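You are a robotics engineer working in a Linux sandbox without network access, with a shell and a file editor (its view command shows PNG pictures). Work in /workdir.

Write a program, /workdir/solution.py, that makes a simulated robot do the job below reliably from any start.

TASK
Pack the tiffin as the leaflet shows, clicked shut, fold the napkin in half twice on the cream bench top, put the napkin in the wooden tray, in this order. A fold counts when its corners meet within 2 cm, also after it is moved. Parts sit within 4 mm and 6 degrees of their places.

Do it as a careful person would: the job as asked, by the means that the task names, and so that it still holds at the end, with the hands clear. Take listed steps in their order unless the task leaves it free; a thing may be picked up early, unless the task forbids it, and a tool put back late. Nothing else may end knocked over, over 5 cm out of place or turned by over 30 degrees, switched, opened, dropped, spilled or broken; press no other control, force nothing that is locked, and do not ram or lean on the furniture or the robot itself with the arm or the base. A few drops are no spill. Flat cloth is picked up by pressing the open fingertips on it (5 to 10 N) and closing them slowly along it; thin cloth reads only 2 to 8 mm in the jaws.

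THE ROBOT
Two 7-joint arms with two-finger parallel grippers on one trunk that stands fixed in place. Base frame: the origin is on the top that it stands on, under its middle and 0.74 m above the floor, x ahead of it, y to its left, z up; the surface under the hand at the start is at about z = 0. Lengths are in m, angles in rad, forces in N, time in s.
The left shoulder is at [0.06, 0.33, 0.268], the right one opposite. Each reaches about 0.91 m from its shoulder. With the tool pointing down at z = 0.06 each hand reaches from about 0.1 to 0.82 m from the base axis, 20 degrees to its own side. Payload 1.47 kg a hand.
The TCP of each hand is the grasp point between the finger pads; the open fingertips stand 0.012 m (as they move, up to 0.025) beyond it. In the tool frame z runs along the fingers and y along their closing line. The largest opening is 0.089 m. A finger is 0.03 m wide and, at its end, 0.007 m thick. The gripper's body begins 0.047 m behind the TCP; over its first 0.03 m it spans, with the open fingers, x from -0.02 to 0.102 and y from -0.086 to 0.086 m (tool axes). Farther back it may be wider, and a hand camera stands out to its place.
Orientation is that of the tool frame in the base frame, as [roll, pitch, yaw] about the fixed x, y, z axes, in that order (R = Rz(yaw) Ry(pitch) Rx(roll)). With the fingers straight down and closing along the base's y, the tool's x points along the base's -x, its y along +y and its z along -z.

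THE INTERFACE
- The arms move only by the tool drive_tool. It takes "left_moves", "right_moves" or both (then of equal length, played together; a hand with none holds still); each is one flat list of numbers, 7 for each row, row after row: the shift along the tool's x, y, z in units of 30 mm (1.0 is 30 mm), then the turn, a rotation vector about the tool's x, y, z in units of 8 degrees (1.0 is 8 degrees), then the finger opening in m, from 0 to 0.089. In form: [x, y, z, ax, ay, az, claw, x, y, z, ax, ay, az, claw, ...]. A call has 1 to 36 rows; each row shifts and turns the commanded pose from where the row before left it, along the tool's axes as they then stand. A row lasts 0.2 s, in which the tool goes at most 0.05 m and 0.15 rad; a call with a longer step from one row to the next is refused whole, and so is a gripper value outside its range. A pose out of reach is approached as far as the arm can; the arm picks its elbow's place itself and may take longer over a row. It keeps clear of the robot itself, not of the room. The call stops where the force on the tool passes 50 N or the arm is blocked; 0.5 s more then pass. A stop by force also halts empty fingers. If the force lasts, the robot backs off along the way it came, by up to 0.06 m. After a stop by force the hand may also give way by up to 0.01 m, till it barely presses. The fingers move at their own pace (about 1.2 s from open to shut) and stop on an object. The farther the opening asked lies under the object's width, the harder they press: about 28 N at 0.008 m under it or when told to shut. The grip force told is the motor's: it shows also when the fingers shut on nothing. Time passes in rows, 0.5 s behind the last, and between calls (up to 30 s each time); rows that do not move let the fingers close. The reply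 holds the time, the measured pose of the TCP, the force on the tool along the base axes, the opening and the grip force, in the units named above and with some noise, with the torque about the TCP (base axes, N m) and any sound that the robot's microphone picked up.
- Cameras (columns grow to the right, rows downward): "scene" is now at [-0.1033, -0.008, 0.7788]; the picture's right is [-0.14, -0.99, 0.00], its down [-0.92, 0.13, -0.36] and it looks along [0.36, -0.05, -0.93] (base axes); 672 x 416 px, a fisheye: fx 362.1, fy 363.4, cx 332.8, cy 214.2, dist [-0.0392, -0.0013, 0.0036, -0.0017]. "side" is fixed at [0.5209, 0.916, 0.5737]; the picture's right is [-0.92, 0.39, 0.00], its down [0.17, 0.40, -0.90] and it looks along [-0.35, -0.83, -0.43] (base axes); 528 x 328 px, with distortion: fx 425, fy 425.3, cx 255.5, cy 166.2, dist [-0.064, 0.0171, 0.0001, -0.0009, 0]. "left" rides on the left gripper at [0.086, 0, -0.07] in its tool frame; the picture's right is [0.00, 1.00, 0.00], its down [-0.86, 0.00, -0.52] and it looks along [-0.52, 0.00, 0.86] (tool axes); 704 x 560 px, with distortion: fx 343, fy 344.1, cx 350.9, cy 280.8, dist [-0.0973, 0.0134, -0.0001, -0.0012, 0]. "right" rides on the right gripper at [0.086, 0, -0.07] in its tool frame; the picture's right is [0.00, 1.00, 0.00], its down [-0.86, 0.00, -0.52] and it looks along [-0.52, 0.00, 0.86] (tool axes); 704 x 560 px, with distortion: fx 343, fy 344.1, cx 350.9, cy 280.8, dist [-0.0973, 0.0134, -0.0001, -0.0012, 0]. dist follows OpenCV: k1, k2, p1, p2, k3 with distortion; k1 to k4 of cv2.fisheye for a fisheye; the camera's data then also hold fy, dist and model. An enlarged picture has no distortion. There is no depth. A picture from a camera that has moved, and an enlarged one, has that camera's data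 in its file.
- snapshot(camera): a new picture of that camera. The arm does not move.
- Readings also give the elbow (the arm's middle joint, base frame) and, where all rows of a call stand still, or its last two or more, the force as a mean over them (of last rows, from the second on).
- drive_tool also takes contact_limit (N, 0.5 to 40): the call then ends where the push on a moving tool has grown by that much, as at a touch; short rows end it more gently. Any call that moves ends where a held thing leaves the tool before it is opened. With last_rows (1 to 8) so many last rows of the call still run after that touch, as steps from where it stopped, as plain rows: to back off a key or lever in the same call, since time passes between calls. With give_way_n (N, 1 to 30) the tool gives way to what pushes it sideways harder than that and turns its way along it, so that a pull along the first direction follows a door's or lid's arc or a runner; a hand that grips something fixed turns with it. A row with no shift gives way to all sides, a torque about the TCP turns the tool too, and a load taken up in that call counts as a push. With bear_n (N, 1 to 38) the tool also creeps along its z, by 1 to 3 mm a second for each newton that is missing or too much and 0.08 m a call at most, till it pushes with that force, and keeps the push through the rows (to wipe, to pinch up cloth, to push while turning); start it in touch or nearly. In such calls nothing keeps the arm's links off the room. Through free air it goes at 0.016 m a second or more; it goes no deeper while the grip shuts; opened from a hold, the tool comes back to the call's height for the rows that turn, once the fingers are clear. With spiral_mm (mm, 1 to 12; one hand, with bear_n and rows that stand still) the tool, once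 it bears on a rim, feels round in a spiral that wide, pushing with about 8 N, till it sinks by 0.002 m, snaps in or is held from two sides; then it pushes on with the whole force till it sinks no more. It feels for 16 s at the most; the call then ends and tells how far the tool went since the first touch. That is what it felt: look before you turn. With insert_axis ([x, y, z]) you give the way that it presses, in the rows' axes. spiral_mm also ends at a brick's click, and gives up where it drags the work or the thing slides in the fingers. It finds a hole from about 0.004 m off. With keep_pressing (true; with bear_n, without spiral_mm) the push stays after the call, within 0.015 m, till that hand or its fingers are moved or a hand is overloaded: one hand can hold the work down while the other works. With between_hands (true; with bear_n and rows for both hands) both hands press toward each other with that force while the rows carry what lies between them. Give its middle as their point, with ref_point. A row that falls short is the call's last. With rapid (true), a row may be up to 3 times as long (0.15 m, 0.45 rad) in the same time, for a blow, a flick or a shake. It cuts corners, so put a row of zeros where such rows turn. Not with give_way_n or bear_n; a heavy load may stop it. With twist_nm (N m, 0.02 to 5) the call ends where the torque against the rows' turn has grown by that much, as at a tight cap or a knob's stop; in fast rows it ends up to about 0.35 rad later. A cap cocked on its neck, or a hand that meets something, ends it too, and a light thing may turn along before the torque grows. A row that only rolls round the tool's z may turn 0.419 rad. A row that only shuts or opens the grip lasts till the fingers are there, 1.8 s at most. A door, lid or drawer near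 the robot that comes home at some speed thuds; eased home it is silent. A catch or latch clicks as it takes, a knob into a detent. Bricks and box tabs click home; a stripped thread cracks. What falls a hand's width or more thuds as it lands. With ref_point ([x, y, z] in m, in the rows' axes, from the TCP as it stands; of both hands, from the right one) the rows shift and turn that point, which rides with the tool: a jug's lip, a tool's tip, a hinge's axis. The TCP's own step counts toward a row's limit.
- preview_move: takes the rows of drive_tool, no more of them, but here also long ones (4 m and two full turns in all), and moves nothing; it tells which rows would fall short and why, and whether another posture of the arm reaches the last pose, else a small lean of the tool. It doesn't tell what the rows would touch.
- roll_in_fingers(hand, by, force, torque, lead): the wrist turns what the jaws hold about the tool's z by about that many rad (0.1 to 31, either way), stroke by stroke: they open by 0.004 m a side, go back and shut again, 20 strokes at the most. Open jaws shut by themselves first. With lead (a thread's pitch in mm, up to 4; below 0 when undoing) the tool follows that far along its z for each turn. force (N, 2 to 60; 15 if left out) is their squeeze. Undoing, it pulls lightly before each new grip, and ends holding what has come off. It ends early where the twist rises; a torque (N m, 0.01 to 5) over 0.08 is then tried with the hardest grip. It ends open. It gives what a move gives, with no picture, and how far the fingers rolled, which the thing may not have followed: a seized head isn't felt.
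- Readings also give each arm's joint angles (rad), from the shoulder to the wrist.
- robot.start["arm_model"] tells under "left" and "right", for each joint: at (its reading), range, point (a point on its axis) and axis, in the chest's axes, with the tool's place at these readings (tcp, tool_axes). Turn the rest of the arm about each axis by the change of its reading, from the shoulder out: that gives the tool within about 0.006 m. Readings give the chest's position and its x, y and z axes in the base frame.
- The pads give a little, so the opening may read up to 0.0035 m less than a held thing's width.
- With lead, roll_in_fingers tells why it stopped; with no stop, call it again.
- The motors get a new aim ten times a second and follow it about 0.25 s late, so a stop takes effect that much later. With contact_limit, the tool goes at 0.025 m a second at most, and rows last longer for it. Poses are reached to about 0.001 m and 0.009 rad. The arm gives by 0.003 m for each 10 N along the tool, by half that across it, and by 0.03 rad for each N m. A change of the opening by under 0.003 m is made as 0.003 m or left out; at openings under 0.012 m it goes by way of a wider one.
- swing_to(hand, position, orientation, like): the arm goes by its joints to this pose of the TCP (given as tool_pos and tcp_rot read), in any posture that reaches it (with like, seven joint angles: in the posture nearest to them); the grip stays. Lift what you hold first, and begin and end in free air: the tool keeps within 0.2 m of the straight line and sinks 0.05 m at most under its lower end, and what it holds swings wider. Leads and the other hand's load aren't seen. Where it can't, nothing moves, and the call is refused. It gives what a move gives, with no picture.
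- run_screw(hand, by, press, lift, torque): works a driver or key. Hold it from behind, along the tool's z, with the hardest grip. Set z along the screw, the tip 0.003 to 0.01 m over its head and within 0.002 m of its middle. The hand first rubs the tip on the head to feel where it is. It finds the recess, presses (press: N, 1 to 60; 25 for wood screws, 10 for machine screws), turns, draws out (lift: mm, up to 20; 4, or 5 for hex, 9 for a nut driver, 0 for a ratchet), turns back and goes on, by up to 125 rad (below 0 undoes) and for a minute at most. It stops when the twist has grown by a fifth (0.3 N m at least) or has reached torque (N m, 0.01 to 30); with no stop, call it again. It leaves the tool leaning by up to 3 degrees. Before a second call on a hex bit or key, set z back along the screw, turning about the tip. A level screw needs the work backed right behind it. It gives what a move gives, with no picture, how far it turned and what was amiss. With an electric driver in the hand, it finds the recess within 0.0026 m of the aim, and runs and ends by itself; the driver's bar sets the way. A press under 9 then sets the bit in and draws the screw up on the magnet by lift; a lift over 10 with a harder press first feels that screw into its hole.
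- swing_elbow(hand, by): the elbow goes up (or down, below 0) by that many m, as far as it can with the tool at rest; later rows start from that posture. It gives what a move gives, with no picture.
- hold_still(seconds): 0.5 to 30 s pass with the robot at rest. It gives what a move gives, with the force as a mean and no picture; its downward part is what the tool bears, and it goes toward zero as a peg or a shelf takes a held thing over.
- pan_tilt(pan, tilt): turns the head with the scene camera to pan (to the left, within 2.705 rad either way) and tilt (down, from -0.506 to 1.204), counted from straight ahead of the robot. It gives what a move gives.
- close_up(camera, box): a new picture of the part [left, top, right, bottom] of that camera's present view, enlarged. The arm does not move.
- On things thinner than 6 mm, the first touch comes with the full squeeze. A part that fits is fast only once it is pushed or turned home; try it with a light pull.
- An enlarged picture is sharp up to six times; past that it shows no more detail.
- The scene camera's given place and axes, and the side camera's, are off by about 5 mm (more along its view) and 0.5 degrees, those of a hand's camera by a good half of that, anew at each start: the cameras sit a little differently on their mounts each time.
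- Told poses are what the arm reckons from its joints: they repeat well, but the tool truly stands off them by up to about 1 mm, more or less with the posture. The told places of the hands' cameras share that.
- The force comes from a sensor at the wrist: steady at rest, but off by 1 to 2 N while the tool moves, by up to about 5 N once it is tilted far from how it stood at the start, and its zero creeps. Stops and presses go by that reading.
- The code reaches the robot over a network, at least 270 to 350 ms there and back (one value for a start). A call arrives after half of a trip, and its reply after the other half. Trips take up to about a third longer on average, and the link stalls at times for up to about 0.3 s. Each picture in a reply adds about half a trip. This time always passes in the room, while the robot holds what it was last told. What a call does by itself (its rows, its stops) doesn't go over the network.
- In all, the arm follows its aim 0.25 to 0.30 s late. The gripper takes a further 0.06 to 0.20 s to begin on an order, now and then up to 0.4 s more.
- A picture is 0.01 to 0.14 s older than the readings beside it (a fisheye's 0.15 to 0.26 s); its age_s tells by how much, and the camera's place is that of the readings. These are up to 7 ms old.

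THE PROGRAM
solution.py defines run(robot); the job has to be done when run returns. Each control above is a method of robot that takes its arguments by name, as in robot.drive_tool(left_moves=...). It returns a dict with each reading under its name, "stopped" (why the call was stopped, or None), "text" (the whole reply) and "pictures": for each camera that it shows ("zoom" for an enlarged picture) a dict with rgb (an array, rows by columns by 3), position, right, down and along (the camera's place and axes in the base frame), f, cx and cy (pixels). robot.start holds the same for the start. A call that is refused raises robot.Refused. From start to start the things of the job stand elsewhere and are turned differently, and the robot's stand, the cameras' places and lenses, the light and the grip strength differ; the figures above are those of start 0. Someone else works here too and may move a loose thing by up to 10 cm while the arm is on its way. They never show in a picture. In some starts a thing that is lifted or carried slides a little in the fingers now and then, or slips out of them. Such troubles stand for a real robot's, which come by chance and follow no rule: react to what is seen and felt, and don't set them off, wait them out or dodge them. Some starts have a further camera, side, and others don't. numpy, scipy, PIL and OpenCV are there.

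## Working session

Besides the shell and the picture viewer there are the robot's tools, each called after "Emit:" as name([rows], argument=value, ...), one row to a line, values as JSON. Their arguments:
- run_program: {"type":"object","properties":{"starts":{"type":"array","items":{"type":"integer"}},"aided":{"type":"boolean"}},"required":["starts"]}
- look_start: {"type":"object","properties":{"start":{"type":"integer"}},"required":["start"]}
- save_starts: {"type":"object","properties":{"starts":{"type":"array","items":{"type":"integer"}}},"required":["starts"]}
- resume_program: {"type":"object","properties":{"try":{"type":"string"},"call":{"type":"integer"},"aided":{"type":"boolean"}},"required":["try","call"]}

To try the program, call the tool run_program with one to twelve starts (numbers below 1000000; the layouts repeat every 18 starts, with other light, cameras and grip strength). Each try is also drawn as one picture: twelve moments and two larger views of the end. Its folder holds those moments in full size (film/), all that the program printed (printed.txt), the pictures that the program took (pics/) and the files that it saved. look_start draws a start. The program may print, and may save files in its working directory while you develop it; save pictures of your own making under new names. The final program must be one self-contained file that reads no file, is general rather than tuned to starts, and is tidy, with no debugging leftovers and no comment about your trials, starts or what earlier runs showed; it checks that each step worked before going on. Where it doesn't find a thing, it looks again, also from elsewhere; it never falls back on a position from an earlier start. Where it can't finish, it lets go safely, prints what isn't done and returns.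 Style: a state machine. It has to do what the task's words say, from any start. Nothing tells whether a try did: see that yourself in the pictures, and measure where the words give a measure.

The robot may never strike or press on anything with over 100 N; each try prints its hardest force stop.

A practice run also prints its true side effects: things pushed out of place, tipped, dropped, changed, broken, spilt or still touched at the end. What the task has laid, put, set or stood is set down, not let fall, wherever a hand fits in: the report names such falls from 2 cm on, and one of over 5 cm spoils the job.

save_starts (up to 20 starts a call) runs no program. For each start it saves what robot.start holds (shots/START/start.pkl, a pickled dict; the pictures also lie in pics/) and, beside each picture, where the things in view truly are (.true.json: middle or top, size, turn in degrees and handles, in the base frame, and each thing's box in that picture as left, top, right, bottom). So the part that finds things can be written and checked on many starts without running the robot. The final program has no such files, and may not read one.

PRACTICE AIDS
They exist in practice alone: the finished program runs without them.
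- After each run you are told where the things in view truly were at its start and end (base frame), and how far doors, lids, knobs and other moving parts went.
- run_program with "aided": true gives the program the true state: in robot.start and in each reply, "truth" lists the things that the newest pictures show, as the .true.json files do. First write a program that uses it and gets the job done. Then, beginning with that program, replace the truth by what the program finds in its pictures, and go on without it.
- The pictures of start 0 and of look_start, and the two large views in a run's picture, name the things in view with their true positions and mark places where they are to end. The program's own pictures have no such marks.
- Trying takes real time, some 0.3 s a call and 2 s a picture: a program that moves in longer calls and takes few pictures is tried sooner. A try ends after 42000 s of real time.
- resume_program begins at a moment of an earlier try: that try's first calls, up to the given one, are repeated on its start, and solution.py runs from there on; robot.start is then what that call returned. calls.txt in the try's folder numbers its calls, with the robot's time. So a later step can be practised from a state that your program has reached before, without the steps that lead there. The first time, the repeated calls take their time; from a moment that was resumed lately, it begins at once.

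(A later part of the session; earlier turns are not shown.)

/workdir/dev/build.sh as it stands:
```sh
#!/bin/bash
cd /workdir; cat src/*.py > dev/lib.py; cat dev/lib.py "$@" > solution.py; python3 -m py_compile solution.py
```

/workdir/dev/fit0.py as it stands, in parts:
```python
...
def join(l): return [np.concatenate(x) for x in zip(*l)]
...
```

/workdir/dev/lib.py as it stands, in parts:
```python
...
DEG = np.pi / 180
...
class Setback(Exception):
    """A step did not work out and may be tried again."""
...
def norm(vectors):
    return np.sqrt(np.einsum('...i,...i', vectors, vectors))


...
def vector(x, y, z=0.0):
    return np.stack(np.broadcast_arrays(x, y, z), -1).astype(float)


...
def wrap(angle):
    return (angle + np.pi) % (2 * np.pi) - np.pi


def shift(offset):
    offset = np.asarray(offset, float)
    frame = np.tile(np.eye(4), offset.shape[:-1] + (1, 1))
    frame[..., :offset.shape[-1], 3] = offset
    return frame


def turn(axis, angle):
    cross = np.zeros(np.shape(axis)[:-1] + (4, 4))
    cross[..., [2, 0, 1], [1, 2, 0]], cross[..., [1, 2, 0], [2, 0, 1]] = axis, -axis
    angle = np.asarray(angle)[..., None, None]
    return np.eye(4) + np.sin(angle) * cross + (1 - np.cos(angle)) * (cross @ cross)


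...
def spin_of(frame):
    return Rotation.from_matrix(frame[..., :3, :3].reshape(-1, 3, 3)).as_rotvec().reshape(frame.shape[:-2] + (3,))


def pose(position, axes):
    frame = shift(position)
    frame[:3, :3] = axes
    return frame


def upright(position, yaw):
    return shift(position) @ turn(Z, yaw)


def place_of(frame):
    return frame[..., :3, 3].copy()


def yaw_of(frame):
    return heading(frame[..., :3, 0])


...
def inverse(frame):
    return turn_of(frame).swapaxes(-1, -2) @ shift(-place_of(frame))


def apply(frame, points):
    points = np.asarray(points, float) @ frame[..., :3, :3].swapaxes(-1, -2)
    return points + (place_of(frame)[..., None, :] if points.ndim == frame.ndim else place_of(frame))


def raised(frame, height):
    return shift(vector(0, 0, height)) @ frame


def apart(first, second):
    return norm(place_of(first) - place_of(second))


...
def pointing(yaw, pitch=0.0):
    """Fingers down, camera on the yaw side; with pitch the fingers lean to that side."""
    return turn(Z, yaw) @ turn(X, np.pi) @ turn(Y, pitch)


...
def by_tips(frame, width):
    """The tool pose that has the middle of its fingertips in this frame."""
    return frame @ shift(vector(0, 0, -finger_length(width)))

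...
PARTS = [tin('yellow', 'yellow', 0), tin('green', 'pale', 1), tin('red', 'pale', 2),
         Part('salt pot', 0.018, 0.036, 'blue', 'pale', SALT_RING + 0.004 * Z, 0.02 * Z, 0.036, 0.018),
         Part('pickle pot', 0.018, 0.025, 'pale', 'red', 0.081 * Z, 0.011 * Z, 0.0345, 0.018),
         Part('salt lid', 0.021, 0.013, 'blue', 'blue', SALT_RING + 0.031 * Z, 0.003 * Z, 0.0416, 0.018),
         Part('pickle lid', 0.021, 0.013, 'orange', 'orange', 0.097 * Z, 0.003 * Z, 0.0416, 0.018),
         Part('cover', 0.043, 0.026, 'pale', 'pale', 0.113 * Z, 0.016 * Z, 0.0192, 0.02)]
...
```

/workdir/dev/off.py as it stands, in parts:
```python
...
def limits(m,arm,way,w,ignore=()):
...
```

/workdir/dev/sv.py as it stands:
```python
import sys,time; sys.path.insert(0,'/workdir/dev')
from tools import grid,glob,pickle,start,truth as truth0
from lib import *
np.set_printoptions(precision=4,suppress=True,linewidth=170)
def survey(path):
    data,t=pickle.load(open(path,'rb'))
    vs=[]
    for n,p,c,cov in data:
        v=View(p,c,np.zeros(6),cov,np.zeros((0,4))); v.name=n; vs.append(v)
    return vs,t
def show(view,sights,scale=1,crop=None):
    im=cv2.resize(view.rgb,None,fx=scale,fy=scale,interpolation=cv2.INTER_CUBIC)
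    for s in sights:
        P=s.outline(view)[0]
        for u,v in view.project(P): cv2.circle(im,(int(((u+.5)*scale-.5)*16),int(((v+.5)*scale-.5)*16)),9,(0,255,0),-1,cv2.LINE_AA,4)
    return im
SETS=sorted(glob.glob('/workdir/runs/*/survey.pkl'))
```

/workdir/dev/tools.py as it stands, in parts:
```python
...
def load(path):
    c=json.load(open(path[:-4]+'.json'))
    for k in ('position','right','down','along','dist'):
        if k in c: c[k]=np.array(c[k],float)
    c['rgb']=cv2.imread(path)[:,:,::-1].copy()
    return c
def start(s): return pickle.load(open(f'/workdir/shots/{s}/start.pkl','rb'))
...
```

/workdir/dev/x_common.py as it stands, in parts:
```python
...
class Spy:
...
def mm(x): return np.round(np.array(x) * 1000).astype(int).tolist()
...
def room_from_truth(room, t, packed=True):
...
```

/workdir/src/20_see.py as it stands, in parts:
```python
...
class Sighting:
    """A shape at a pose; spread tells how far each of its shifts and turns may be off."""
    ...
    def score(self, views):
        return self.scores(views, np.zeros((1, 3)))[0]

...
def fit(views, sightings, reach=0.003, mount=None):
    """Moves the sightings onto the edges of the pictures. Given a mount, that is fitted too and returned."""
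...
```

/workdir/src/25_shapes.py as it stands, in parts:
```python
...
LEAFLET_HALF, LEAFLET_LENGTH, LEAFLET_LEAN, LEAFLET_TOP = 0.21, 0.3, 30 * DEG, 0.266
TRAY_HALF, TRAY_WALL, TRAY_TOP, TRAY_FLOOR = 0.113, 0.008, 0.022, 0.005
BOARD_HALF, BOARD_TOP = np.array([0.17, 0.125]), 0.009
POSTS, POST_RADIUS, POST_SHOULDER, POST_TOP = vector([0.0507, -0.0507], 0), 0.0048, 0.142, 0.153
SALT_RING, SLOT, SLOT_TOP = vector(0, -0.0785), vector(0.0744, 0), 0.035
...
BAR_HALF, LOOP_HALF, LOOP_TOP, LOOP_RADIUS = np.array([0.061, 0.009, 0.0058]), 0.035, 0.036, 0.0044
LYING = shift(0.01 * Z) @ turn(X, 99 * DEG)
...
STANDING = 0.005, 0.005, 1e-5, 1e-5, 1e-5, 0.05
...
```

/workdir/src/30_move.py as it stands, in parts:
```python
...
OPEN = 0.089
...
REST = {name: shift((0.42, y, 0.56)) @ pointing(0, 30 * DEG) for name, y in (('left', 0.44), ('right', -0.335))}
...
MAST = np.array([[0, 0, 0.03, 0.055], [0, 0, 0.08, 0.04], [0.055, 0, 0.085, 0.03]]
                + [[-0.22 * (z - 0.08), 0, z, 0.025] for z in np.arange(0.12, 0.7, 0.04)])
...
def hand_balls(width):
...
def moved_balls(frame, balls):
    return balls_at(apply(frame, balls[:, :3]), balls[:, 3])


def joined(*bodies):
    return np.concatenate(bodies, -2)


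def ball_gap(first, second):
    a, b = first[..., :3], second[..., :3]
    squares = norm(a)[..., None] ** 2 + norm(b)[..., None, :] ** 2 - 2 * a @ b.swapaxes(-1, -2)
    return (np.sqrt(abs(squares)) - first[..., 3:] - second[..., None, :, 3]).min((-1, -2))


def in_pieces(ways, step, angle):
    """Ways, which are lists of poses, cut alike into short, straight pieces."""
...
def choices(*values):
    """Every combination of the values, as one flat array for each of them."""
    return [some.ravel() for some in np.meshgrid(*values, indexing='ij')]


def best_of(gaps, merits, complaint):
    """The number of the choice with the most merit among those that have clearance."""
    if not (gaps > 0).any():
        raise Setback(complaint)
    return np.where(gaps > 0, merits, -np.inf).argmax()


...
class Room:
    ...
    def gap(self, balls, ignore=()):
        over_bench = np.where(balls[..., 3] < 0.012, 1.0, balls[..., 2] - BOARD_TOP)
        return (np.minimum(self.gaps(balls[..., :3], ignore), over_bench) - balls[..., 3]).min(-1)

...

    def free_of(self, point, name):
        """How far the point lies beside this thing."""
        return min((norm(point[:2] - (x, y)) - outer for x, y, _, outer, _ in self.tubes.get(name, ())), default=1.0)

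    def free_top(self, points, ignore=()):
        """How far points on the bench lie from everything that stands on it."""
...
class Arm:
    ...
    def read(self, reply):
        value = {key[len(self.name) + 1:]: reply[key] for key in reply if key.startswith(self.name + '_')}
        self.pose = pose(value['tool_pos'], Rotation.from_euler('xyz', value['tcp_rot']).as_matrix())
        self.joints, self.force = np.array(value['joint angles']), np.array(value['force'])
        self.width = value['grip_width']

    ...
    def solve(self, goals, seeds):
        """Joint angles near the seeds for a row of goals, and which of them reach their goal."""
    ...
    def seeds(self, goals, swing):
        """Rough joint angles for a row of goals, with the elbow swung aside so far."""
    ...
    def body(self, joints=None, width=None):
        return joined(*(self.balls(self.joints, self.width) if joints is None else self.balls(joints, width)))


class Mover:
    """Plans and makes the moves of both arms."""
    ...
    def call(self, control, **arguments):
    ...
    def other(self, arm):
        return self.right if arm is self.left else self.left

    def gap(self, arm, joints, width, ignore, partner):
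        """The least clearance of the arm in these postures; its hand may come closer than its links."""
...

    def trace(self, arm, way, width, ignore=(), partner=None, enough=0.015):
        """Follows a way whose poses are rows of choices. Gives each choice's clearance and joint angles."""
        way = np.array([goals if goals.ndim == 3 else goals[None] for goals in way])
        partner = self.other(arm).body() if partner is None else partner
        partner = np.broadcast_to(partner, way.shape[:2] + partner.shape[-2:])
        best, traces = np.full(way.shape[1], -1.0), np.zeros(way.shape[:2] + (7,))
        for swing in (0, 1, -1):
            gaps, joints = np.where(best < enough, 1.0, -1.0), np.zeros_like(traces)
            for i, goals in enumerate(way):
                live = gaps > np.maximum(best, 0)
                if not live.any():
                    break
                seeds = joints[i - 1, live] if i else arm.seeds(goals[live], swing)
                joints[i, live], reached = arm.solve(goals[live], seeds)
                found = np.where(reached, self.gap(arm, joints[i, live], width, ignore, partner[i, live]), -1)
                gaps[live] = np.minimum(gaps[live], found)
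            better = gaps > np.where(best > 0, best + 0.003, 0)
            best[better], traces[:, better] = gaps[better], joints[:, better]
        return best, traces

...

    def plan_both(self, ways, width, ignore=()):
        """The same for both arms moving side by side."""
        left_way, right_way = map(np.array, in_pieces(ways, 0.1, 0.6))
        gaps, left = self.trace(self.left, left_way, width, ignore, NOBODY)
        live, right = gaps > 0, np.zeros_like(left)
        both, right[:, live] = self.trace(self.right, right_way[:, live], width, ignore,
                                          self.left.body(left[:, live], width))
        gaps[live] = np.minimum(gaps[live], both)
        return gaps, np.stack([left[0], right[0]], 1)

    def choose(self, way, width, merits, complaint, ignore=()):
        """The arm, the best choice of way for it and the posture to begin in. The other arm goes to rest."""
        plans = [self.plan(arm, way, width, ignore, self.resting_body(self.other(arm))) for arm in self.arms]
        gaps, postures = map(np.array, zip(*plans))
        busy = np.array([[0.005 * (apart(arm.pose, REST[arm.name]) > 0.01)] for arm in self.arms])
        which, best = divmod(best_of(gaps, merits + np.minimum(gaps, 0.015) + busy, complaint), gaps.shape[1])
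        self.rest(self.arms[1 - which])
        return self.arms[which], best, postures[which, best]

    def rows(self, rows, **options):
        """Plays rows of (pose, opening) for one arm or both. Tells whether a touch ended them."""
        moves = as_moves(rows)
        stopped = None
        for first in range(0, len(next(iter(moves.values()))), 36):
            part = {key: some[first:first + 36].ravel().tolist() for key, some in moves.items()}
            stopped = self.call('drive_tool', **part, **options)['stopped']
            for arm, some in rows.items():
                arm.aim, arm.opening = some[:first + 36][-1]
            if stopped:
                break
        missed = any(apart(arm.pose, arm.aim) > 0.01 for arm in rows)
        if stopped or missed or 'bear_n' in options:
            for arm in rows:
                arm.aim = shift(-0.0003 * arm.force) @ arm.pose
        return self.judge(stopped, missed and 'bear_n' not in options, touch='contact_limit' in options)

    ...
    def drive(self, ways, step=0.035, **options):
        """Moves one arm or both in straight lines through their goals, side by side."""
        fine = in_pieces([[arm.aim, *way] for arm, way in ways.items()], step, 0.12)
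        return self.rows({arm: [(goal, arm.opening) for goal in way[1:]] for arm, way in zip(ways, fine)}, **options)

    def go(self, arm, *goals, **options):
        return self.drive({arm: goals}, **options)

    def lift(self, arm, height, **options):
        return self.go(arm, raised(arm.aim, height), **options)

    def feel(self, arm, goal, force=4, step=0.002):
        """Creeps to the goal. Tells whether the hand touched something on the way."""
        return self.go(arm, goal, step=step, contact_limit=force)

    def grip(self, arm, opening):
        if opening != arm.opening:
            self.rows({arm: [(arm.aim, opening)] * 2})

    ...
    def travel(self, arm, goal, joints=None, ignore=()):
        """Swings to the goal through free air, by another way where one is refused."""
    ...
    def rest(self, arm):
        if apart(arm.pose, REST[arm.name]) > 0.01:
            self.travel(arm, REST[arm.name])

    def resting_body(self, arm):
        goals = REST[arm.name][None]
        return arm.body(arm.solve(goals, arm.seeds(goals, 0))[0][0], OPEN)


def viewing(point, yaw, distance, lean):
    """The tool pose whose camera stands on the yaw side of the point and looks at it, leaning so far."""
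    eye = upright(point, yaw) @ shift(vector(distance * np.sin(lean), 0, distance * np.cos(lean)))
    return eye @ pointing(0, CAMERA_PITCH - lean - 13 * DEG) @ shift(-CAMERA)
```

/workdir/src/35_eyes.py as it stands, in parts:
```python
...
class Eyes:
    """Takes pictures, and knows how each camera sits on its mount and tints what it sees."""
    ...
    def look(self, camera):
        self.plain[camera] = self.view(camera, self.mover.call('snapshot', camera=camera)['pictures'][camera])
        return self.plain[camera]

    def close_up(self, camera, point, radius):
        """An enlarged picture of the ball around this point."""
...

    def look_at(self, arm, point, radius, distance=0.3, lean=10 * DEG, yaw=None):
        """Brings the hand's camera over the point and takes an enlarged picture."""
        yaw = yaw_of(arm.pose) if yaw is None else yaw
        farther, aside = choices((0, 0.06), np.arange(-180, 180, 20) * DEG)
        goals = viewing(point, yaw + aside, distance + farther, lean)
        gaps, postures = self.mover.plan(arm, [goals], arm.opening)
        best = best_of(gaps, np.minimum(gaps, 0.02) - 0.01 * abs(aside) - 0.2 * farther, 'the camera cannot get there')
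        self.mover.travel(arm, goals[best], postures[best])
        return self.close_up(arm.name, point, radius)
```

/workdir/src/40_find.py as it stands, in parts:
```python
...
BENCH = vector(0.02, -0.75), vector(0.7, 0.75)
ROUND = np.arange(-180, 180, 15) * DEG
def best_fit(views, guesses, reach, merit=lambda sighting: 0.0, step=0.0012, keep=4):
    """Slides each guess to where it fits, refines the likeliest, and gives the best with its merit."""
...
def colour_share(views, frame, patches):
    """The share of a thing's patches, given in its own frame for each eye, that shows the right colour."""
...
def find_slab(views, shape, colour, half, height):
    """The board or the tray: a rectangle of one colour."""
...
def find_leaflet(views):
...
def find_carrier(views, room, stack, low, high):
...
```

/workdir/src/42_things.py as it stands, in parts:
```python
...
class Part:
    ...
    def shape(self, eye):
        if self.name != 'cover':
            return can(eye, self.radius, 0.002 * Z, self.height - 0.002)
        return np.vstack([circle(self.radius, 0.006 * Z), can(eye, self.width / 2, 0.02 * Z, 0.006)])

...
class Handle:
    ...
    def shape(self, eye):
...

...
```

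```bash
cd /workdir && python3 - <<'E'
s=open('src/30_move.py').read()
old=s[s.index("    def trace(self"):s.index("    def plan_both")]
new='''    def trace(self, arm, way, width, ignore=(), partner=None, posture=None):
        """Follows a way whose poses are rows of choices. Gives each choice's clearance and joint angles."""
        way = np.array([goals if goals.ndim == 3 else goals[None] for goals in way])
        partner = self.other(arm).body() if partner is None else partner
        partner = np.broadcast_to(partner, way.shape[:2] + partner.shape[-2:])
        best, traces = np.full(way.shape[1], -1.0), np.zeros(way.shape[:2] + (7,))
        for swing in (0, 1, -1) if posture is None else (0,):
            gaps, joints = np.where(best < 0.015, 1.0, -1.0), np.zeros_like(traces)
            joints[-1] = arm.seeds(way[0], swing) if posture is None else posture
            for i, goals in enumerate(way):
                live = gaps > np.maximum(best, 0)
                if not live.any():
                    break
                joints[i, live], reached = arm.solve(goals[live], joints[i - 1, live])
                found = np.where(reached, self.gap(arm, joints[i, live], width, ignore, partner[i, live]), -1)
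                gaps[live] = np.minimum(gaps[live], found)
            better = gaps > np.where(best > 0, best + 0.003, 0)
            best[better], traces[:, better] = gaps[better], joints[:, better]
        return best, traces

    def plan(self, arm, way, width, ignore=(), partner=None, posture=None):
        """For each choice of way: its clearance, below 0 where there is none, and the posture to begin in."""
        gaps, traces = self.trace(arm, in_pieces([way], 0.08, 0.5)[0], width, ignore, partner, posture)
        return gaps, traces[0]

'''
s=s.replace(old,new)
old=s[s.index("    def choose(self"):s.index("    def rows(self")]
new='''    def choose(self, ways, width, merits, complaint, ignore=()):
        """The arm that can go all these ways, its best choice and the posture to begin in. The other arm rests."""
        plans = [[self.plan(arm, way, width, ignore, self.resting_body(self.other(arm))) for way in ways]
                 for arm in self.arms]
        gaps = np.array([np.min([gaps for gaps, _ in some], axis=0) for some in plans])
        favour = np.array([[0.01], [0.0]])
        which, best = divmod(best_of(gaps, merits + np.minimum(gaps, 0.015) + favour, complaint), gaps.shape[1])
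        self.rest(self.arms[1 - which])
        return self.arms[which], best, plans[which][0][1][best]

'''
s=s.replace(old,new)
s=s.replace('''    def free_of(self, point, name):
        """How far the point lies beside this thing."""
        return min((norm(point[:2] - (x, y)) - outer for x, y, _, outer, _ in self.tubes.get(name, ())), default=1.0)

''','')
open('src/30_move.py','w').write(s)
s=open('src/35_eyes.py').read()
old=s[s.index("    def look_at("):]
new='''    def aim(self, arm, point, distance=0.3, lean=10 * DEG, yaw=None):
        """Brings the hand's camera over the point, and the other arm out of the way."""
        self.mover.rest(self.mover.other(arm))
        yaw = yaw_of(arm.pose) if yaw is None else yaw
        farther, aside = choices((0, 0.06, 0.12), np.arange(-180, 180, 20) * DEG)
        goals = viewing(point, yaw + aside, distance + farther, lean)
        gaps, postures = self.mover.plan(arm, [goals], arm.opening)
        best = best_of(gaps, np.minimum(gaps, 0.02) - 0.01 * abs(aside) - 0.2 * farther, 'the camera cannot get there')
        self.mover.travel(arm, goals[best], postures[best])

    def look_at(self, arm, point, radius, *manner, **more):
        self.aim(arm, point, *manner, **more)
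        return self.close_up(arm.name, point, radius)
'''
s=s.replace(old,new)
open('src/35_eyes.py','w').write(s)
E
cat > src/50_scout.py <<'E'


# ------------------------------------------------- keeping track of things

class Scout:
    """Finds the things, remembers where they are and tells the room about them."""

    def __init__(self, mover, eyes):
        self.mover, self.eyes, self.room = mover, eyes, mover.room
        self.carrier = None
        self.places, self.seated = {}, {}

    def record(self, part, frame):
        self.places[part.name], self.room.tubes[part.name] = frame, part.tubes(frame)

    def forget(self, part):
        self.places.pop(part.name, None)
        self.room.tubes.pop(part.name, None)

    def record_carrier(self, frame):
        own = [(0 * Z, 0.058, 0.008), (SALT_RING, 0.023, 0.012), (SLOT, 0.012, SLOT_TOP)]
        own += [(post, POST_RADIUS, POST_TOP) for post in POSTS]
        tubes = [(*apply(frame, foot)[:2], -1, radius, frame[2, 3] + top) for foot, radius, top in own]
        tubes += [tube for name, seat in self.seated.items() for tube in NAMED[name].tubes(frame @ seat)]
        self.carrier, self.room.tubes['carrier'] = frame, tubes

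    def stack(self):
        return max((part.seat[2] + part.height for part in PARTS[:3] if part.name in self.seated), default=0.0)

    def survey(self, attempt):
        """Finds the board, the tray, the leaflet and the carrier; each attempt looks from elsewhere."""
        mover, room, aside = self.mover, self.room, 0.06 * attempt * (-1) ** attempt
        if not attempt:
            mover.drive({arm: [raised(arm.aim, 0.1)] for arm in mover.arms})
        for arm in mover.arms:
            mover.travel(arm, shift(abs(aside) * (Z * 0.3 - X)) @ REST[arm.name])
        mover.call('pan_tilt', pan=2 * aside, tilt=1.1)
        views = [self.eyes.look(camera) for camera in ('scene', 'left', 'right')]
        found = {'board': find_slab(views, board_shape, 'board', BOARD_HALF, BOARD_TOP),
                 'tray': find_slab(views, tray_shape, 'wood', (TRAY_HALF, TRAY_HALF), TRAY_TOP),
                 'leaflet': find_leaflet(views)}
        self.note('survey', [round(float(merit), 2) for _, merit in found.values()])
        for name, (sighting, merit) in found.items():
            if merit < 0.2:
                raise Setback(f'the {name} is not to be seen')
            fit(views[1:], [sighting], 0.005)
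            setattr(room, name, sighting.pose)
        room.front = apply(room.leaflet, LEAFLET_LENGTH * np.sin(LEAFLET_LEAN) * X)[0] + 0.02
        room.right = min(room.right, room.tray[1, 3] - 0.18)
        self.seek_carrier(views, (0.1, room.tray[1, 3]), (room.leaflet[0, 3], room.board[1, 3]))

    def seek_carrier(self, views, low, high):
        sighting, merit = find_carrier(views, self.room, self.stack(), low, high)
        self.note('carrier', round(float(merit), 2))
        if merit < 0.3:
            raise Setback('the carrier is not to be seen')
        self.record_carrier(sighting.pose)

    def sight_carrier(self):
        return Sighting(partial(carrier_shape, stack=self.stack()), self.carrier, STANDING)

    def find_carrier_again(self, arm):
        """Looks for the carrier far around its last place, and then closely."""
        middle = place_of(self.carrier)
        for reach, distance in ((0.17, 0.4), (0.03, 0.3)):
            view = self.eyes.look_at(arm, middle + 0.04 * Z, reach + 0.09, distance, yaw=yaw_of(arm.pose) + 0.7)
            self.seek_carrier([view], middle - reach - 0.07, middle + reach + 0.07)
            middle = place_of(self.carrier)

    def calibrate(self):
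        """Learns how each hand's camera sits on its mount, from pictures of the carrier from several sides."""
        self.find_carrier_again(self.mover.left)
        sighting = self.sight_carrier()
        for arm, yaws in zip(self.mover.arms, ((-120, 0, 120), (-150, -30))):
            views = [self.eyes.look_at(arm, place_of(self.carrier) + 0.05 * Z, 0.11, distance, lean * DEG, yaw * DEG)
                     for yaw, distance, lean in zip(yaws, (0.26, 0.33, 0.26), (25, 8, 25))]
            mount = self.eyes.mounts[arm.name]
            for reach in (0.006, 0.003):
                mount = fit(views, [sighting], reach, mount)
            self.note('mount', mm(mount), [round(float(sighting.score([view])), 2) for view in views])
            if min(sighting.score([view]) for view in views) < 0.35:
                raise Setback('the pictures of the carrier do not agree')
            self.eyes.mounts[arm.name], sighting.spread = mount, (1e-5,) * 6
        self.record_carrier(sighting.pose)

    def match(self, part, views, frames, reach, spread=None):
        """The part's pose near one of these, if the pictures show it there."""
        def colours(guess):
            return colour_share(views, guess.pose, part.patches)

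        guesses = [Sighting(part.shape, frame, spread or part.spread) for frame in frames]
        sighting, merit = best_fit(views, guesses, reach, colours, max(0.001, reach / 8))
        self.last = sighting and (round(float(merit - colours(sighting)), 2), round(float(colours(sighting)), 2))
        if sighting and colours(sighting) > 0.6 and merit - colours(sighting) > 0.42:
            return sighting.pose
        return None

    def search(self, parts):
        """Looks for these loose parts from ever more places."""
        arm, views = self.mover.left, []
        board, carrier = place_of(self.room.board), place_of(self.carrier)
        stations = [(board - 0.05 * X, -70), (board - 0.05 * X, 20), (board - 0.05 * X, 90), (carrier, 60),
                    (carrier, -60), (board * [0.5, 1, 1], 0), (carrier * [0.5, 1, 1], 0), (board + 0.12 * Y, -120)]
        for i, (point, yaw) in enumerate(stations):
            self.eyes.aim(arm, point, 0.4, 18 * DEG, yaw * DEG)
            views.append(self.eyes.look(arm.name))
            low, high = np.maximum(point - 0.33, BENCH[0]), np.minimum(point + 0.33, BENCH[1])
            for part in parts if i >= 2 else ():
                if part.name not in self.places:
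                    frames = [frame for frame in part.guesses(views[-3:], self.room, low, high)
                              if self.room.free_top(place_of(frame), ['board', 'tray']) > 0.004]
                    frame = self.match(part, views[-3:], frames, 0.01)
                    self.note('find', part, frame, self.last)
                    if frame is not None:
                        self.record(part, frame)
            if all(part.name in self.places for part in parts):
                return
        raise Setback(f'the {next(part.name for part in parts if part.name not in self.places)} is not to be seen')

    def picture_of(self, arm, part, frame):
        balls = moved_balls(frame, part.balls)
        middle = balls[:, :3].mean(0)
        return self.eyes.close_up(arm.name, middle, (norm(balls[:, :3] - middle) + balls[:, 3]).max() + 0.02)

    def confirm(self, arm, part):
        """Makes sure that the part still stands where it was seen, and measures it anew."""
        old = self.places[part.name]
        frame = self.match(part, [self.picture_of(arm, part, old)], [old], 0.008)
        self.note('confirm', part, frame, self.last)
        if frame is None:
            self.forget(part)
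            raise Setback(f'the {part.name} is no longer where it was')
        self.record(part, frame)
        return frame

    def check_carrier(self, arm):
        """Measures the carrier anew. Tells whether it still stands about where it did."""
        view = self.eyes.close_up(arm.name, place_of(self.carrier) + 0.06 * Z, 0.115)
        sighting, merit = best_fit([view], [self.sight_carrier()], 0.006)
        self.note('check', sighting.pose, round(float(merit), 2))
        if merit > 0.35:
            self.record_carrier(sighting.pose)
        return merit > 0.35

    def check_seat(self, arm, part, seat):
        """Tells whether the part sits in this seat of the carrier. If it is near it, its place is noted."""
        self.forget(part)
        if not self.check_carrier(arm):
            self.find_carrier_again(arm)
        home = self.carrier @ seat
        frame = self.match(part, [self.picture_of(arm, part, home)], [home], 0.006, part.loose)
        self.note('seat', part, frame, self.last, None if frame is None else mm(place_of(inverse(home) @ frame)))
        if frame is None:
            return False
        if apart(frame, home) > 0.0035 or frame[2, 2] < np.cos(6 * DEG):
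            self.record(part, frame)
            return False
        self.seated[part.name] = inverse(self.carrier) @ frame
        self.record_carrier(self.carrier)
        return True
E
cat > src/55_pack.py <<'E'


# ------------------------------------------------------ packing the tiffin

def backed(frame, distance):
    return frame @ shift(-distance * Z)


class Packer:
    """Picks the parts up and seats them."""

    def __init__(self, mover, eyes, scout):
        self.mover, self.eyes, self.scout, self.room = mover, eyes, scout, mover.room
        self.held = None
        self.tried = {}

    def overhead(self, frames, part_height):
        """The tool poses raised till the part's foot, now at this height, clears everything on the bench."""
        top = max(top for tubes in self.room.tubes.values() for *_, top in tubes)
        return raised(frames, top + 0.025 - part_height)

    def plan(self, part, grasps, merits, goals, opening, level):
        """The arm, grasp, goal and first posture for bringing the part to one of the goals."""
        place, ignore = self.scout.places[part.name], [part.name]
        picks, puts = place @ grasps, goals[:, None] @ grasps
        gaps = [self.room.gap(moved_balls(frames, hand_balls(width)), ignore)
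                for frames, width in ((picks, opening), (puts, opening - 0.008))]
        merits = merits + sum(np.where(gap > 0, np.minimum(gap, 0.012), -np.inf) for gap in gaps)
        merits = merits - 0.002 * abs(wrap(yaw_of(puts) - yaw_of(picks))) - 0.0005 * abs(yaw_of(picks))
        ranked = np.argsort(-merits, axis=None)[:np.isfinite(merits).sum()]
        for first in range(0, min(len(ranked), 1200), 200):
            goal, grasp = np.divmod(ranked[first:first + 200], len(grasps))
            pick, put = picks[grasp], puts[goal, grasp]
            ways = [[backed(pick, 0.1), pick, self.overhead(pick, place[2, 3])],
                    [self.overhead(put, goals[0, 2, 3]), put, backed(put, 0.06)]]
            try:
                arm, best, posture = self.mover.choose([sum(ways, [])] if level else ways, opening - 0.008,
                                                       merits[goal, grasp], 'no reach', ignore)
            except Setback:
                continue
            return arm, grasps[grasp[best]], goals[goal[best]], posture
        raise Setback(f'the hands find no way to move the {part.name}')

    def take(self, part, grasps, merits, goals, width, level):
        """Picks the part up in a way that suits one of the goals. Gives the arm and that goal."""
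        mover, scout, opening = self.mover, self.scout, min(width + part.slack, OPEN)
        arm, grasp, goal, posture = self.plan(part, grasps, merits, goals, opening, level)
        self.note('plan', arm.name, round(yaw_of(scout.places[part.name] @ grasp) / DEG), round(yaw_of(goal @ grasp) / DEG))
        mover.travel(arm, backed(scout.places[part.name] @ grasp, 0.1), posture)
        mover.grip(arm, opening)
        mover.go(arm, backed(scout.confirm(arm, part) @ grasp, 0.04), step=0.02)
        place = scout.confirm(arm, part)
        mover.go(arm, backed(place @ grasp, 0.04))
        mover.feel(arm, place @ grasp, 5, 0.004)
        if apart(arm.pose, place @ grasp) > 0.005:
            raise Setback(f'the fingers met something on the way to the {part.name}')
        mover.grip(arm, max(width - 0.009, 0))
        self.note('grip', arm.width)
        if not max(width - 0.004, 0.001) < arm.width < width + 0.003:
            raise Setback(f'the fingers did not get the {part.name}')
        self.held = inverse(arm.pose) @ place
        arm.load = moved_balls(self.held, part.balls)
        scout.forget(part)
        mover.lift(arm, 0.02, step=0.007)
        mover.go(arm, self.overhead(arm.aim, place[2, 3] + 0.02), step=0.025)
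        return arm, goal

    def measure_held(self, arm, part):
        """Sees how the part sits in the fingers now."""
        frame = arm.pose @ self.held
        view = self.scout.picture_of(arm, part, frame)
        sighting, merit = best_fit([view], [Sighting(part.shape, frame, part.loose, held=True)], 0.004, step=0.001)
        self.note('held', mm(place_of(sighting.pose) - place_of(frame)), np.round(spin_of(sighting.pose @ inverse(frame)) / DEG, 1), round(float(merit), 2))
        if merit > 0.3:
            self.held = inverse(arm.pose) @ sighting.pose
            arm.load = moved_balls(self.held, part.balls)

    def carry(self, arm, goals, level):
        """Brings the held part over the nearest goal that the arm can follow down. Gives its number."""
        puts = goals @ inverse(self.held)
        over = self.overhead(puts, goals[0, 2, 3])
        load, arm.load = arm.load, arm.load[:0]
        gaps, postures = self.mover.plan(arm, [arm.aim] * level + [over, puts], arm.width + 0.01,
                                         posture=arm.joints if level else None)
        arm.load = load
        merits = np.minimum(gaps, 0.012) - 0.002 * abs(wrap(yaw_of(puts) - yaw_of(arm.aim)))
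        best = best_of(gaps, merits, 'the arm cannot bring the part there')
        if level:
            self.mover.go(arm, over[best], step=0.03)
        else:
            self.mover.travel(arm, over[best], postures[best])
        return best

    def seats(self, part):
        middle = part.seat.copy()
        if part.base:
            middle[:2] = self.scout.seated[part.base][:2, 3]
        return upright(middle, part.symmetry)

    def press_home(self, arm, part, goal):
        """Lowers the tool to the goal, feels for the fit if the part lands on a rim, and presses."""
        mover = self.mover
        if not mover.feel(arm, raised(goal, 0.014), 6, 0.005):
            mover.feel(arm, raised(goal, -0.004), 4)
        high = arm.pose[2, 3] - goal[2, 3]
        self.note('touch', round(high * 1000, 1), np.round(arm.force, 1))
        if high > 0.04:
            raise Setback(f'the {part.name} met something on its way down')
        down = {'insert_axis': (-arm.aim[2, :3]).tolist()} if arm.aim[2, 2] > -0.99 else {}
        if high > 0.0025:
            mover.rows({arm: [(arm.aim, arm.opening)] * 3}, bear_n=part.press, spiral_mm=4, **down)
            self.note('spiral', mm(place_of(arm.pose) - place_of(goal)), text=True)
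        mover.rows({arm: [(arm.aim, arm.opening)] * 8}, bear_n=part.press, **down)
        self.note('pressed', np.round(1000 * (place_of(arm.pose) - place_of(goal)), 1), np.round(arm.force, 1), mover.heard)
        return arm.pose[2, 3] - goal[2, 3] < 0.003

    def let_go(self, arm):
        self.mover.grip(arm, min(max(arm.width + 0.01, 0.012), OPEN))
        arm.load, self.held = arm.load[:0], None
        self.mover.go(arm, backed(arm.aim, 0.06), step=0.015)

    def pack(self, part):
        """Takes the part to its seat, and sees that it sits there."""
        mover, scout = self.mover, self.scout
        if part.name not in scout.places:
            if part.name in self.tried:
                scout.find_carrier_again(mover.left)
                if scout.check_seat(mover.left, part, self.tried[part.name]):
                    return
            if part.name not in scout.places:
                scout.search([part])
        if part is HANDLE and scout.places[part.name][2, 2] < 0.9:
            self.stand_handle()
        seats = self.seats(part)
        arm, _ = self.take(part, *part.grasps(), scout.carrier @ seats, part.width, part.level)
        for _ in range(3):
            seat = self.tried[part.name] = seats[self.carry(arm, scout.carrier @ seats, part.level)]
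            over = arm.aim
            mover.go(arm, over @ shift(-0.04 * X) if part.level else over)
            if scout.check_carrier(arm):
                break
            middle = place_of(scout.carrier)
            mover.lift(arm, 0.1)
            scout.seek_carrier([self.eyes.look(arm.name)], middle - 0.22, middle + 0.22)
        else:
            raise Setback('the carrier is not to be seen')
        self.measure_held(arm, part)
        goal = scout.carrier @ seat @ inverse(self.held)
        mover.go(arm, raised(goal, over[2, 3] - goal[2, 3]), step=0.02)
        home = self.press_home(arm, part, goal)
        self.let_go(arm)
        mover.go(arm, self.overhead(arm.aim, apply(arm.aim, 0.025 * Z)[2] - 0.02))
        if not (scout.check_seat(arm, part, seat) and home):
            raise Setback(f'the {part.name} does not sit in its place')

    def stand_handle(self):
        """Takes the lying handle by its legs and sets it on the board, so that it tips onto its bar."""
        yaw, pitch = choices((np.pi / 2, -np.pi / 2), np.array([90, 84, 99]) * DEG)
        width = 2 * (LOOP_HALF + LOOP_RADIUS)
        grasps = by_tips(shift(0.027 * Z) @ pointing(yaw, pitch) @ shift(0.0045 * Z), width)
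        upper = (self.scout.places[HANDLE.name] @ grasps)[:, 2, 2] < -0.8
        x, y, turned = choices((-0.04, 0.03, 0.1), (-0.05, 0.04), ROUND[::2])
        stands = self.room.board @ upright(vector(x, y, BOARD_TOP), turned)
        lean = shift(0.004 * Z) @ turn(X, -np.sign(yaw[upper][0]) * 25 * DEG)
        arm, _ = self.take(HANDLE, grasps[upper], -0.03 * abs(pitch[upper] - 90 * DEG), stands @ lean, width, False)
        self.measure_held(arm, HANDLE)
        stand = stands[self.carry(arm, stands @ lean, False)]
        put = stand @ lean @ inverse(self.held)
        self.mover.go(arm, raised(put, 0.02), step=0.02)
        self.mover.feel(arm, raised(put, -0.006), 3)
        self.note('stood', mm(place_of(arm.pose) - place_of(put)))
        self.let_go(arm)
        self.scout.record(HANDLE, stand)
E
cat > dev/x_pack.py <<'E'

import pickle, traceback, time
def setup2(robot):
    m = Mover(robot); s = Spy(m, robot); e = Eyes(m); k = Scout(m, e); p = Packer(m, e, k)
    log = open('log.txt', 'a')
    def true_carrier():
        t = s.t['tiffin carrier']; return upright([*t['centre'][:2], t['foot_top_z'][0]], t['yaw'] * DEG) @ shift([-0.011, 0.022, 0])
    def note(tag, *a, text=False):
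        a = list(a)
        try:
            if tag in ('find', 'confirm', 'seat'):
                part, frame = a[:2]; t = s.t[{'cover': 'steel cover', 'handle': 'carrying handle', 'spoon': 'tiffin spoon'}.get(part.name, part.name)]
                if frame is not None:
                    own = {'handle': 0.0185 * Z, 'spoon': (0.005, 0, 0.053)}.get(part.name) if part.name in ('handle', 'spoon') else part.height / 2 * Z
                    frame = mm(apply(frame, own) - t['centre'])
                a[:2] = part.name, frame
                if tag == 'seat': a += ['true', mm(apply(inverse(true_carrier()), t['centre']) - part.seat), t['tilt']]
            if tag == 'check': d = inverse(true_carrier()) @ a[0]; a[0] = (mm(place_of(d)[:2]), round(float(yaw_of(d) / DEG), 1))
        except KeyError: a = [x.name if hasattr(x, 'name') else mm(place_of(x)) if getattr(x, 'shape', 0) == (4, 4) else x for x in a]
        print(f'{getattr(s, "time", 0):.0f}', tag, *a, *([s.text[:300].replace('\n', '|')] if text else []), file=log, flush=True)
    k.note = p.note = note
    return m, s, e, k, p, note
def save(m, e, k, p, tag):
    pickle.dump(dict(room=m.room.__dict__, mounts=e.mounts, whites=e.whites, carrier=k.carrier, places=k.places, seated=k.seated), open(f'state_{tag}.pkl', 'wb'))
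def restore(m, e, k, path):
    d = pickle.load(open(path, 'rb')); m.room.__dict__.update(d['room']); e.mounts, e.whites = d['mounts'], d['whites']; k.carrier, k.places, k.seated = d['carrier'], d['places'], d['seated']
E
cat > dev/t20.py <<'E'
# offline: plan every part in every layout from the truth
from sv import *
import os
exec(open('/workdir/dev/x_common.py').read())
class R:
    Refused=Exception
    def __init__(s,S): s.start=start(S)
def world(S):
    m=Mover(R(S)); t=truth0(S); C=room_from_truth(m.room,t); del m.room.tubes['tiffin']; m.room.front=apply(m.room.leaflet,0.15*X)[0]+0.02
    k=Scout(m,None); p=Packer(m,None,k); k.record_carrier(C); m.rest=lambda a:None
    for part in PARTS:
        q=t.get({'cover':'steel cover','handle':'carrying handle','spoon':'tiffin spoon'}.get(part.name,part.name))
        if q is None: print('[no',part.name,']',end=''); continue
        if part is HANDLE: f=upright([*q['centre'][:2],0],q['yaw']*DEG)@LYING@shift(-0.0185*Z); f[2,3]=q['centre'][2]+0.003
        elif part is SPOON: f=upright([*q['centre'][:2],0.013],(q['yaw']+90)*DEG)@shift(-0.005*X)
        else: f=shift([*q['centre'][:2],0.009])
        k.record(part,f)
    return m,k,p,t
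class Done(Exception): pass
if __name__=='__main__':
  for S in map(int,sys.argv[1:]):
    m,k,p,t=world(S); print(S,end=' ')
    def take(part,grasps,merits,goals,width,level):
        t0=time.time()
        try:
            arm,g,goal,post=p.plan(part,grasps,merits,goals,min(width+part.slack,OPEN),level)
            a,b=k.places[part.name]@g,goal@g
            print(f'{part.name[:2]}:{arm.name[0]}{yaw_of(a)/DEG:.0f}>{yaw_of(b)/DEG:.0f}'+(f'/{np.arccos(-a[2,2])/DEG:.0f}' if a[2,2]>-0.999 else ''),end=' ')
        except Setback: print(f'{part.name}:FAIL',end=' '); goal=goals[0]
        raise Done(goal)
    p.take=take
    for part in PARTS:
        if part.name not in k.places: continue
        if part is HANDLE:
            try: p.stand_handle()
            except Done as d: k.record(HANDLE,upright([*d.args[0][:2,3],0.009],yaw_of(d.args[0])))
        try: take(part,*part.grasps(),k.carrier@p.seats(part),part.width,part.level)
        except Done as d: k.forget(part); k.seated[part.name]=inverse(k.carrier)@d.args[0]; k.record_carrier(k.carrier)
    print(flush=True)
E
dev/build.sh && cd dev && time (python3 t20.py 0 1 2 3 4 5 6 7 8 > /tmp/a.txt 2>&1 & python3 t20.py 9 10 11 12 13 14 15 16 17 > /tmp/b.txt 2>&1; wait); cat /tmp/a.txt /tmp/b.txt
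```

```text
0 ye:l-45>-47 gr:l-15>-17 re:l0>-2 sa:l0>43 pi:l-0>-2/10 sa:l-120>-122 pi:l0>-2 co:l0>-2 handle:FAIL ha:l0>-47 spoon:FAIL 
1 ye:l90>89 gr:l60>59 re:l-45>-46 sa:l-0>149/10 pi:l-45>-46/10 sa:l-135>-166 pi:r30>29 co:l0>-1 handle:FAIL ha:l-2>-91 spoon:FAIL 
2 ye:l-30>-31 gr:l0>-1 re:l0>-1 sa:l75>59 pi:l30>29 sa:l-60>-91/10 pi:l0>-1 co:l0>-1 handle:FAIL ha:l0>-31 spoon:FAIL 
3 ye:l-75>-71 gr:l-45>-41 re:l-30>-26 sa:l0>19 pi:l-30>-26 sa:l-45>-131/10 pi:l-15>-11 co:l0>4 handle:FAIL ha:l0>-71 spoon:FAIL 
4 ye:l60>55 gr:l30>25 re:l15>10 sa:l-0>-5/10 pi:l15>10/10 sa:l-45>-50 pi:r0>-5 co:l0>-5 handle:FAIL ha:l0>55 spoon:FAIL 
5 ye:l75>76 gr:l45>46 re:l30>31 salt pot:FAIL pi:l150>136 salt lid:FAIL pi:l30>31/10 co:l0>1 handle:FAIL ha:l0>76 spoon:FAIL 
6 ye:l-60>-65 gr:l-30>-35 re:l-15>-20 sa:l-15>-5/10 pi:l-15>-20/10 sa:l45>40 pi:l0>-5 co:l0>-5 handle:FAIL ha:l0>-65 spoon:FAIL 
7 ye:l0>-6 gr:l0>-6 re:l0>-6 sa:l75>84 pi:l30>24 salt lid:FAIL pi:l0>-6 co:l0>-6 handle:FAIL ha:l0>-6 sp:l-90>-96/55 
8 ye:l0>-3 gr:l0>-3 re:l0>-3 sa:l-90>-93 pi:l30>27 sa:l60>57/10 pi:l-0>-3/10 co:l0>-3 handle:FAIL ha:l0>-3 sp:l-88>-93/55 
9 ye:l-30>-26 gr:l0>4 re:l0>4 sa:l75>64 pi:l-30>-26 sa:l-30>-86/10 pi:l-0>4/10 co:l0>4 handle:FAIL ha:l0>-26 spoon:FAIL 
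10 ye:l-15>-10 gr:l0>5 re:l0>5 sa:l-75>-70/10 pi:l-0>5/10 sa:l-90>-85 pi:r0>5 co:l0>5 handle:FAIL ha:l1>-10 spoon:FAIL 
11 ye:l0>-7 gr:l0>-7 re:l0>-7 sa:l-60>-67/10 pi:l-0>-7/10 sa:l-90>-97 pi:r0>-7 co:l0>-7 handle:FAIL ha:l0>-7 spoon:FAIL 
12 ye:l0>0 gr:l0>0 re:l0>0 sa:l-30>-60/10 pi:l-0>-0/10 sa:l-75>-75 pi:r0>0 co:l0>0 handle:FAIL ha:l0>-0 spoon:FAIL 
13 ye:l0>0 gr:l0>0 re:l0>0 sa:l90>90 pi:l30>30 sa:l-30>-60/10 pi:l0>0 co:l0>0 handle:FAIL ha:l0>-0 spoon:FAIL 
14 ye:l75>84 gr:l45>54 re:l30>39 sa:l-45>-6 pi:l30>39 salt lid:FAIL pi:l15>24 co:l0>-6 ha:l161>150/15 ha:l60>84 spoon:FAIL 
15 ye:l60>69 gr:l30>39 re:l15>24 sa:l-30>-21 pi:l30>24 sa:r-30>-36/10 pi:l15>24/10 co:l0>-6 handle:FAIL ha:l0>69 spoon:FAIL 
16 ye:l-15>-24 gr:l0>6 re:l0>6 sa:l75>66 pi:l0>6 sa:l-60>-84/10 pi:l-0>6/10 co:l0>6 handle:FAIL ha:l0>-24 spoon:FAIL 
17 ye:l75>78 gr:l45>48 re:l30>33 salt pot:FAIL pi:l30>33 salt lid:FAIL pi:l15>18 co:l0>3 handle:FAIL ha:l0>78 spoon:FAIL 
real	1m42.800s
user	3m6.661s
sys	0m1.551s
```

```bash
cd /workdir/dev && cat > t21.py <<'E'
from t20 import *
from collections import Counter
def terms(m,arm,joints,width,ignore):
    column,upper,fore,kn,hand=arm.balls(joints,width); links,wide=joined(upper,fore),joined(kn,hand)
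    return dict(hand=m.room.gap(hand,ignore),links=m.room.gap(links)-0.01,own=ball_gap(wide,joined(column,upper))-0.02,mast=ball_gap(wide,MAST)-0.012,lmast=ball_gap(links,MAST)-0.015,fore=ball_gap(fore,column)+0.01,partner=ball_gap(joined(column,links,wide),m.resting_body(m.other(arm)))-0.02)
def diag(m,goals,width,ignore):
    out=[]
    for arm in m.arms:
        best=(-9,'ik')
        for swing in (0,1,-1):
            j,ok=arm.solve(goals,arm.seeds(goals,swing)); T=terms(m,arm,j,width,ignore); A=np.array(list(T.values())); g=np.where(ok,A.min(0),-9); i=g.argmax()
            if g[i]>best[0]: best=(g[i],list(T)[A[:,i].argmin()]+f'#{i}')
        out.append(f'{arm.name[0]}:{best[1]}'+(f'({best[0]*1000:.0f})' if best[0]>-9 else ''))
    return ' '.join(out)
if __name__=='__main__':
  for S in map(int,sys.argv[1:]):
    m,k,p,t=world(S); print(S,end=' ')
    def take(part,grasps,merits,goals,width,level):
        op=min(width+part.slack,OPEN)
        print(part.name,mm(k.places[part.name][:2,3]),round(yaw_of(k.places[part.name])/DEG),'pick',diag(m,k.places[part.name]@grasps,op-0.008,[part.name]),'| put',diag(m,(goals[:,None]@grasps).reshape(-1,4,4)[:3000],op-0.008,[part.name]) if len(goals)<50 else '',end=' || '); raise Done()
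    p.take=take
    for part in PARTS:
        if part.name not in k.places: continue
        try:
            if part is HANDLE: p.stand_handle()
            if part is SPOON or (part.name[:4]=='salt' and S in (5,7,14,17)): take(part,*part.grasps(),k.carrier@p.seats(part),part.width,part.level)
        except Done: pass
        k.forget(part); k.seated[part.name]=shift(part.seat); k.record_carrier(k.carrier)
    print(round(yaw_of(k.carrier)/DEG),flush=True)
E
python3 t21.py $(seq 0 17)
```

```text
0 handle [129, 146] -118 pick l:ik r:partner#2(-37) | put  || spoon [204, 270] 0 pick l:own#0(55) r:partner#2(42) | put l:hand#4(4) r:hand#0(4) || -47
1 handle [142, 186] 128 pick l:ik r:partner#1(-14) | put  || spoon [201, 372] -2 pick l:own#4(42) r:partner#2(-12) | put l:hand#4(4) r:hand#0(4) || -91
2 handle [164, 481] 160 pick l:hand#1(-11) r:ik | put  || spoon [204, 570] 0 pick l:hand#5(83) r:ik | put l:hand#0(4) r:hand#4(4) || -31
3 handle [156, 513] -94 pick l:ik r:ik | put  || spoon [204, 570] 0 pick l:hand#5(83) r:ik | put l:hand#4(4) r:hand#4(4) || -71
4 handle [122, 213] -28 pick l:ik r:partner#1(-6) | put  || spoon [204, 370] 0 pick l:own#4(39) r:partner#2(-6) | put l:hand#4(4) r:hand#4(4) || 55
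5 salt pot [251, 502] 0 pick l:hand#19(33) r:ik | put l:hand#194(-6) r:partner#1056(9) || salt lid [242, 372] 0 pick l:hand#46(15) r:partner#28(14) | put l:hand#1439(-3) r:hand#1710(8) || handle [142, 492] 143 pick l:hand#1(-10) r:ik | put  || spoon [199, 568] -4 pick l:hand#5(83) r:ik | put l:hand#0(4) r:hand#0(4) || -104
6 handle [128, 164] 102 pick l:ik r:partner#1(17) | put  || spoon [196, 270] 0 pick l:hand#2(54) r:partner#2(35) | put l:hand#4(4) r:hand#7(4) || 115
7 salt pot [260, 508] 0 pick l:hand#19(37) r:ik | put l:hand#1234(13) r:hand#199(13) || salt lid [236, 345] 0 pick l:ik r:partner#37(19) | put l:hand#747(8) r:hand#1155(8) || handle [121, 472] -61 pick l:ik r:ik | put  || spoon [204, 570] 0 pick l:hand#5(83) r:ik | put l:hand#0(4) r:hand#0(4) || 174
8 handle [122, 456] -34 pick l:ik r:partner#1(-95) | put  || spoon [194, 566] 2 pick l:hand#5(83) r:ik | put l:hand#4(4) r:hand#0(4) || 177
9 handle [109, 484] -125 pick l:ik r:ik | put  || spoon [208, 578] -2 pick l:hand#5(83) r:ik | put l:hand#0(4) r:hand#4(4) || -26
10 handle [120, 213] 31 pick l:ik r:partner#1(12) | put  || spoon [202, 368] 1 pick l:own#4(34) r:partner#2(-5) | put l:hand#0(4) r:hand#7(4) || -10
11 handle [140, 234] 21 pick l:ik r:partner#1(4) | put  || spoon [204, 370] 0 pick l:own#4(39) r:partner#2(-6) | put l:hand#4(4) r:hand#0(4) || -7
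12 handle [144, 222] -7 pick l:ik r:partner#1(-0) | put  || spoon [204, 370] 0 pick l:own#4(39) r:partner#2(-6) | put l:hand#4(4) r:hand#4(4) || 0
13 handle [123, 559] 66 pick l:hand#2(3) r:ik | put  || spoon [204, 570] 0 pick l:hand#5(83) r:ik | put l:hand#4(4) r:hand#4(4) || 0
14 salt pot [260, 508] 0 pick l:hand#19(37) r:ik | put l:hand#225(11) r:hand#1470(11) || salt lid [216, 360] 0 pick l:ik r:partner#71(3) | put l:hand#1023(8) r:hand#1509(8) || handle [125, 527] -109 pick l:fore#1(32) r:ik | put  || spoon [204, 570] 0 pick l:hand#5(83) r:ik | put l:hand#0(4) r:hand#0(4) || -96
15 handle [123, 471] 103 pick l:ik r:ik | put  || spoon [204, 570] 0 pick l:hand#5(83) r:ik | put l:hand#5(-0) r:partner#1(-52) || 69
16 handle [141, 542] 72 pick l:hand#0(-19) r:ik | put  || spoon [204, 570] 0 pick l:hand#5(83) r:ik | put l:hand#0(4) r:hand#4(4) || -24
17 salt pot [206, 509] 0 pick l:hand#32(36) r:ik | put l:hand#332(-6) r:partner#468(10) || salt lid [210, 427] 0 pick l:ik r:partner#56(-62) | put l:hand#1229(-3) r:hand#1161(8) || handle [111, 467] -44 pick l:ik r:ik | put  || spoon [154, 620] 0 pick l:hand#5(83) r:ik | put l:hand#1(-0) r:hand#1(-0) || -102
```

```bash
cd /workdir/dev && cat > t22.py <<'E'
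from t21 import *
rng=np.random.default_rng(0)
def rand(m,arm,goals,width,ignore,n=400):
    G=goals[rng.integers(len(goals),size=n)]; seeds=rng.uniform(*arm.limits.T,size=(n,7))*[1,.6,.7,1,1,.8,1]
    j,ok=arm.solve(G,seeds); j,ok=arm.solve(G,j); T=terms(m,arm,j,width,ignore); A=np.array(list(T.values())); g=np.where(ok,A.min(0),-9)
    return ' '.join(f'{list(T)[A[:,i].argmin()]}({g[i]*1000:.0f}){np.round(j[i],1).tolist()}'.replace(', ',',') for i in np.argsort(-g)[:2])+f' n={(g>0).sum()}'
for S in (0,3,7,9,12,17):
    m,k,p,t=world(S); print(S,end=' ')
    def take(part,grasps,merits,goals,width,level):
        op=min(width+part.slack,OPEN)
        print(part.name,'pick',rand(m,m.left,k.places[part.name]@grasps,op-0.008,[part.name])); raise Done()
    p.take=take
    for part in PARTS[:8]: k.forget(part)
    try: p.stand_handle()
    except Done: pass
E
python3 t22.py
```

```text
0 handle pick own(30)[-1.6,0.0,-3.0,2.9,2.6,-0.3,1.8] own(22)[1.9,-0.0,-0.1,2.9,2.6,-0.3,1.8] n=26
3 handle pick hand(35)[0.8,-0.1,-2.3,2.7,-3.0,-0.3,-1.7] hand(35)[0.8,-0.1,-2.3,2.7,-3.0,-0.3,-1.7] n=55
7 handle pick own(-8)[1.2,0.1,-2.5,2.9,-3.0,-0.3,-1.1] own(-12)[-1.5,-0.2,-0.3,3.0,-2.7,-0.3,-1.7] n=0
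9 handle pick hand(34)[-2.2,0.2,0.5,2.7,-3.0,-0.5,-2.5] hand(34)[0.9,-0.2,-2.7,2.7,-3.0,-0.5,-2.5] n=48
12 handle pick hand(39)[0.8,0.1,0.4,2.7,2.9,-0.5,2.9] hand(39)[-2.1,-0.1,-3.0,2.7,2.9,-0.5,2.9] n=25
17 handle pick own(-28)[2.3,0.2,2.7,2.9,3.0,-0.3,-0.2] own(-28)[-0.5,-0.2,-0.6,3.0,2.8,-0.4,0.0] n=0
```

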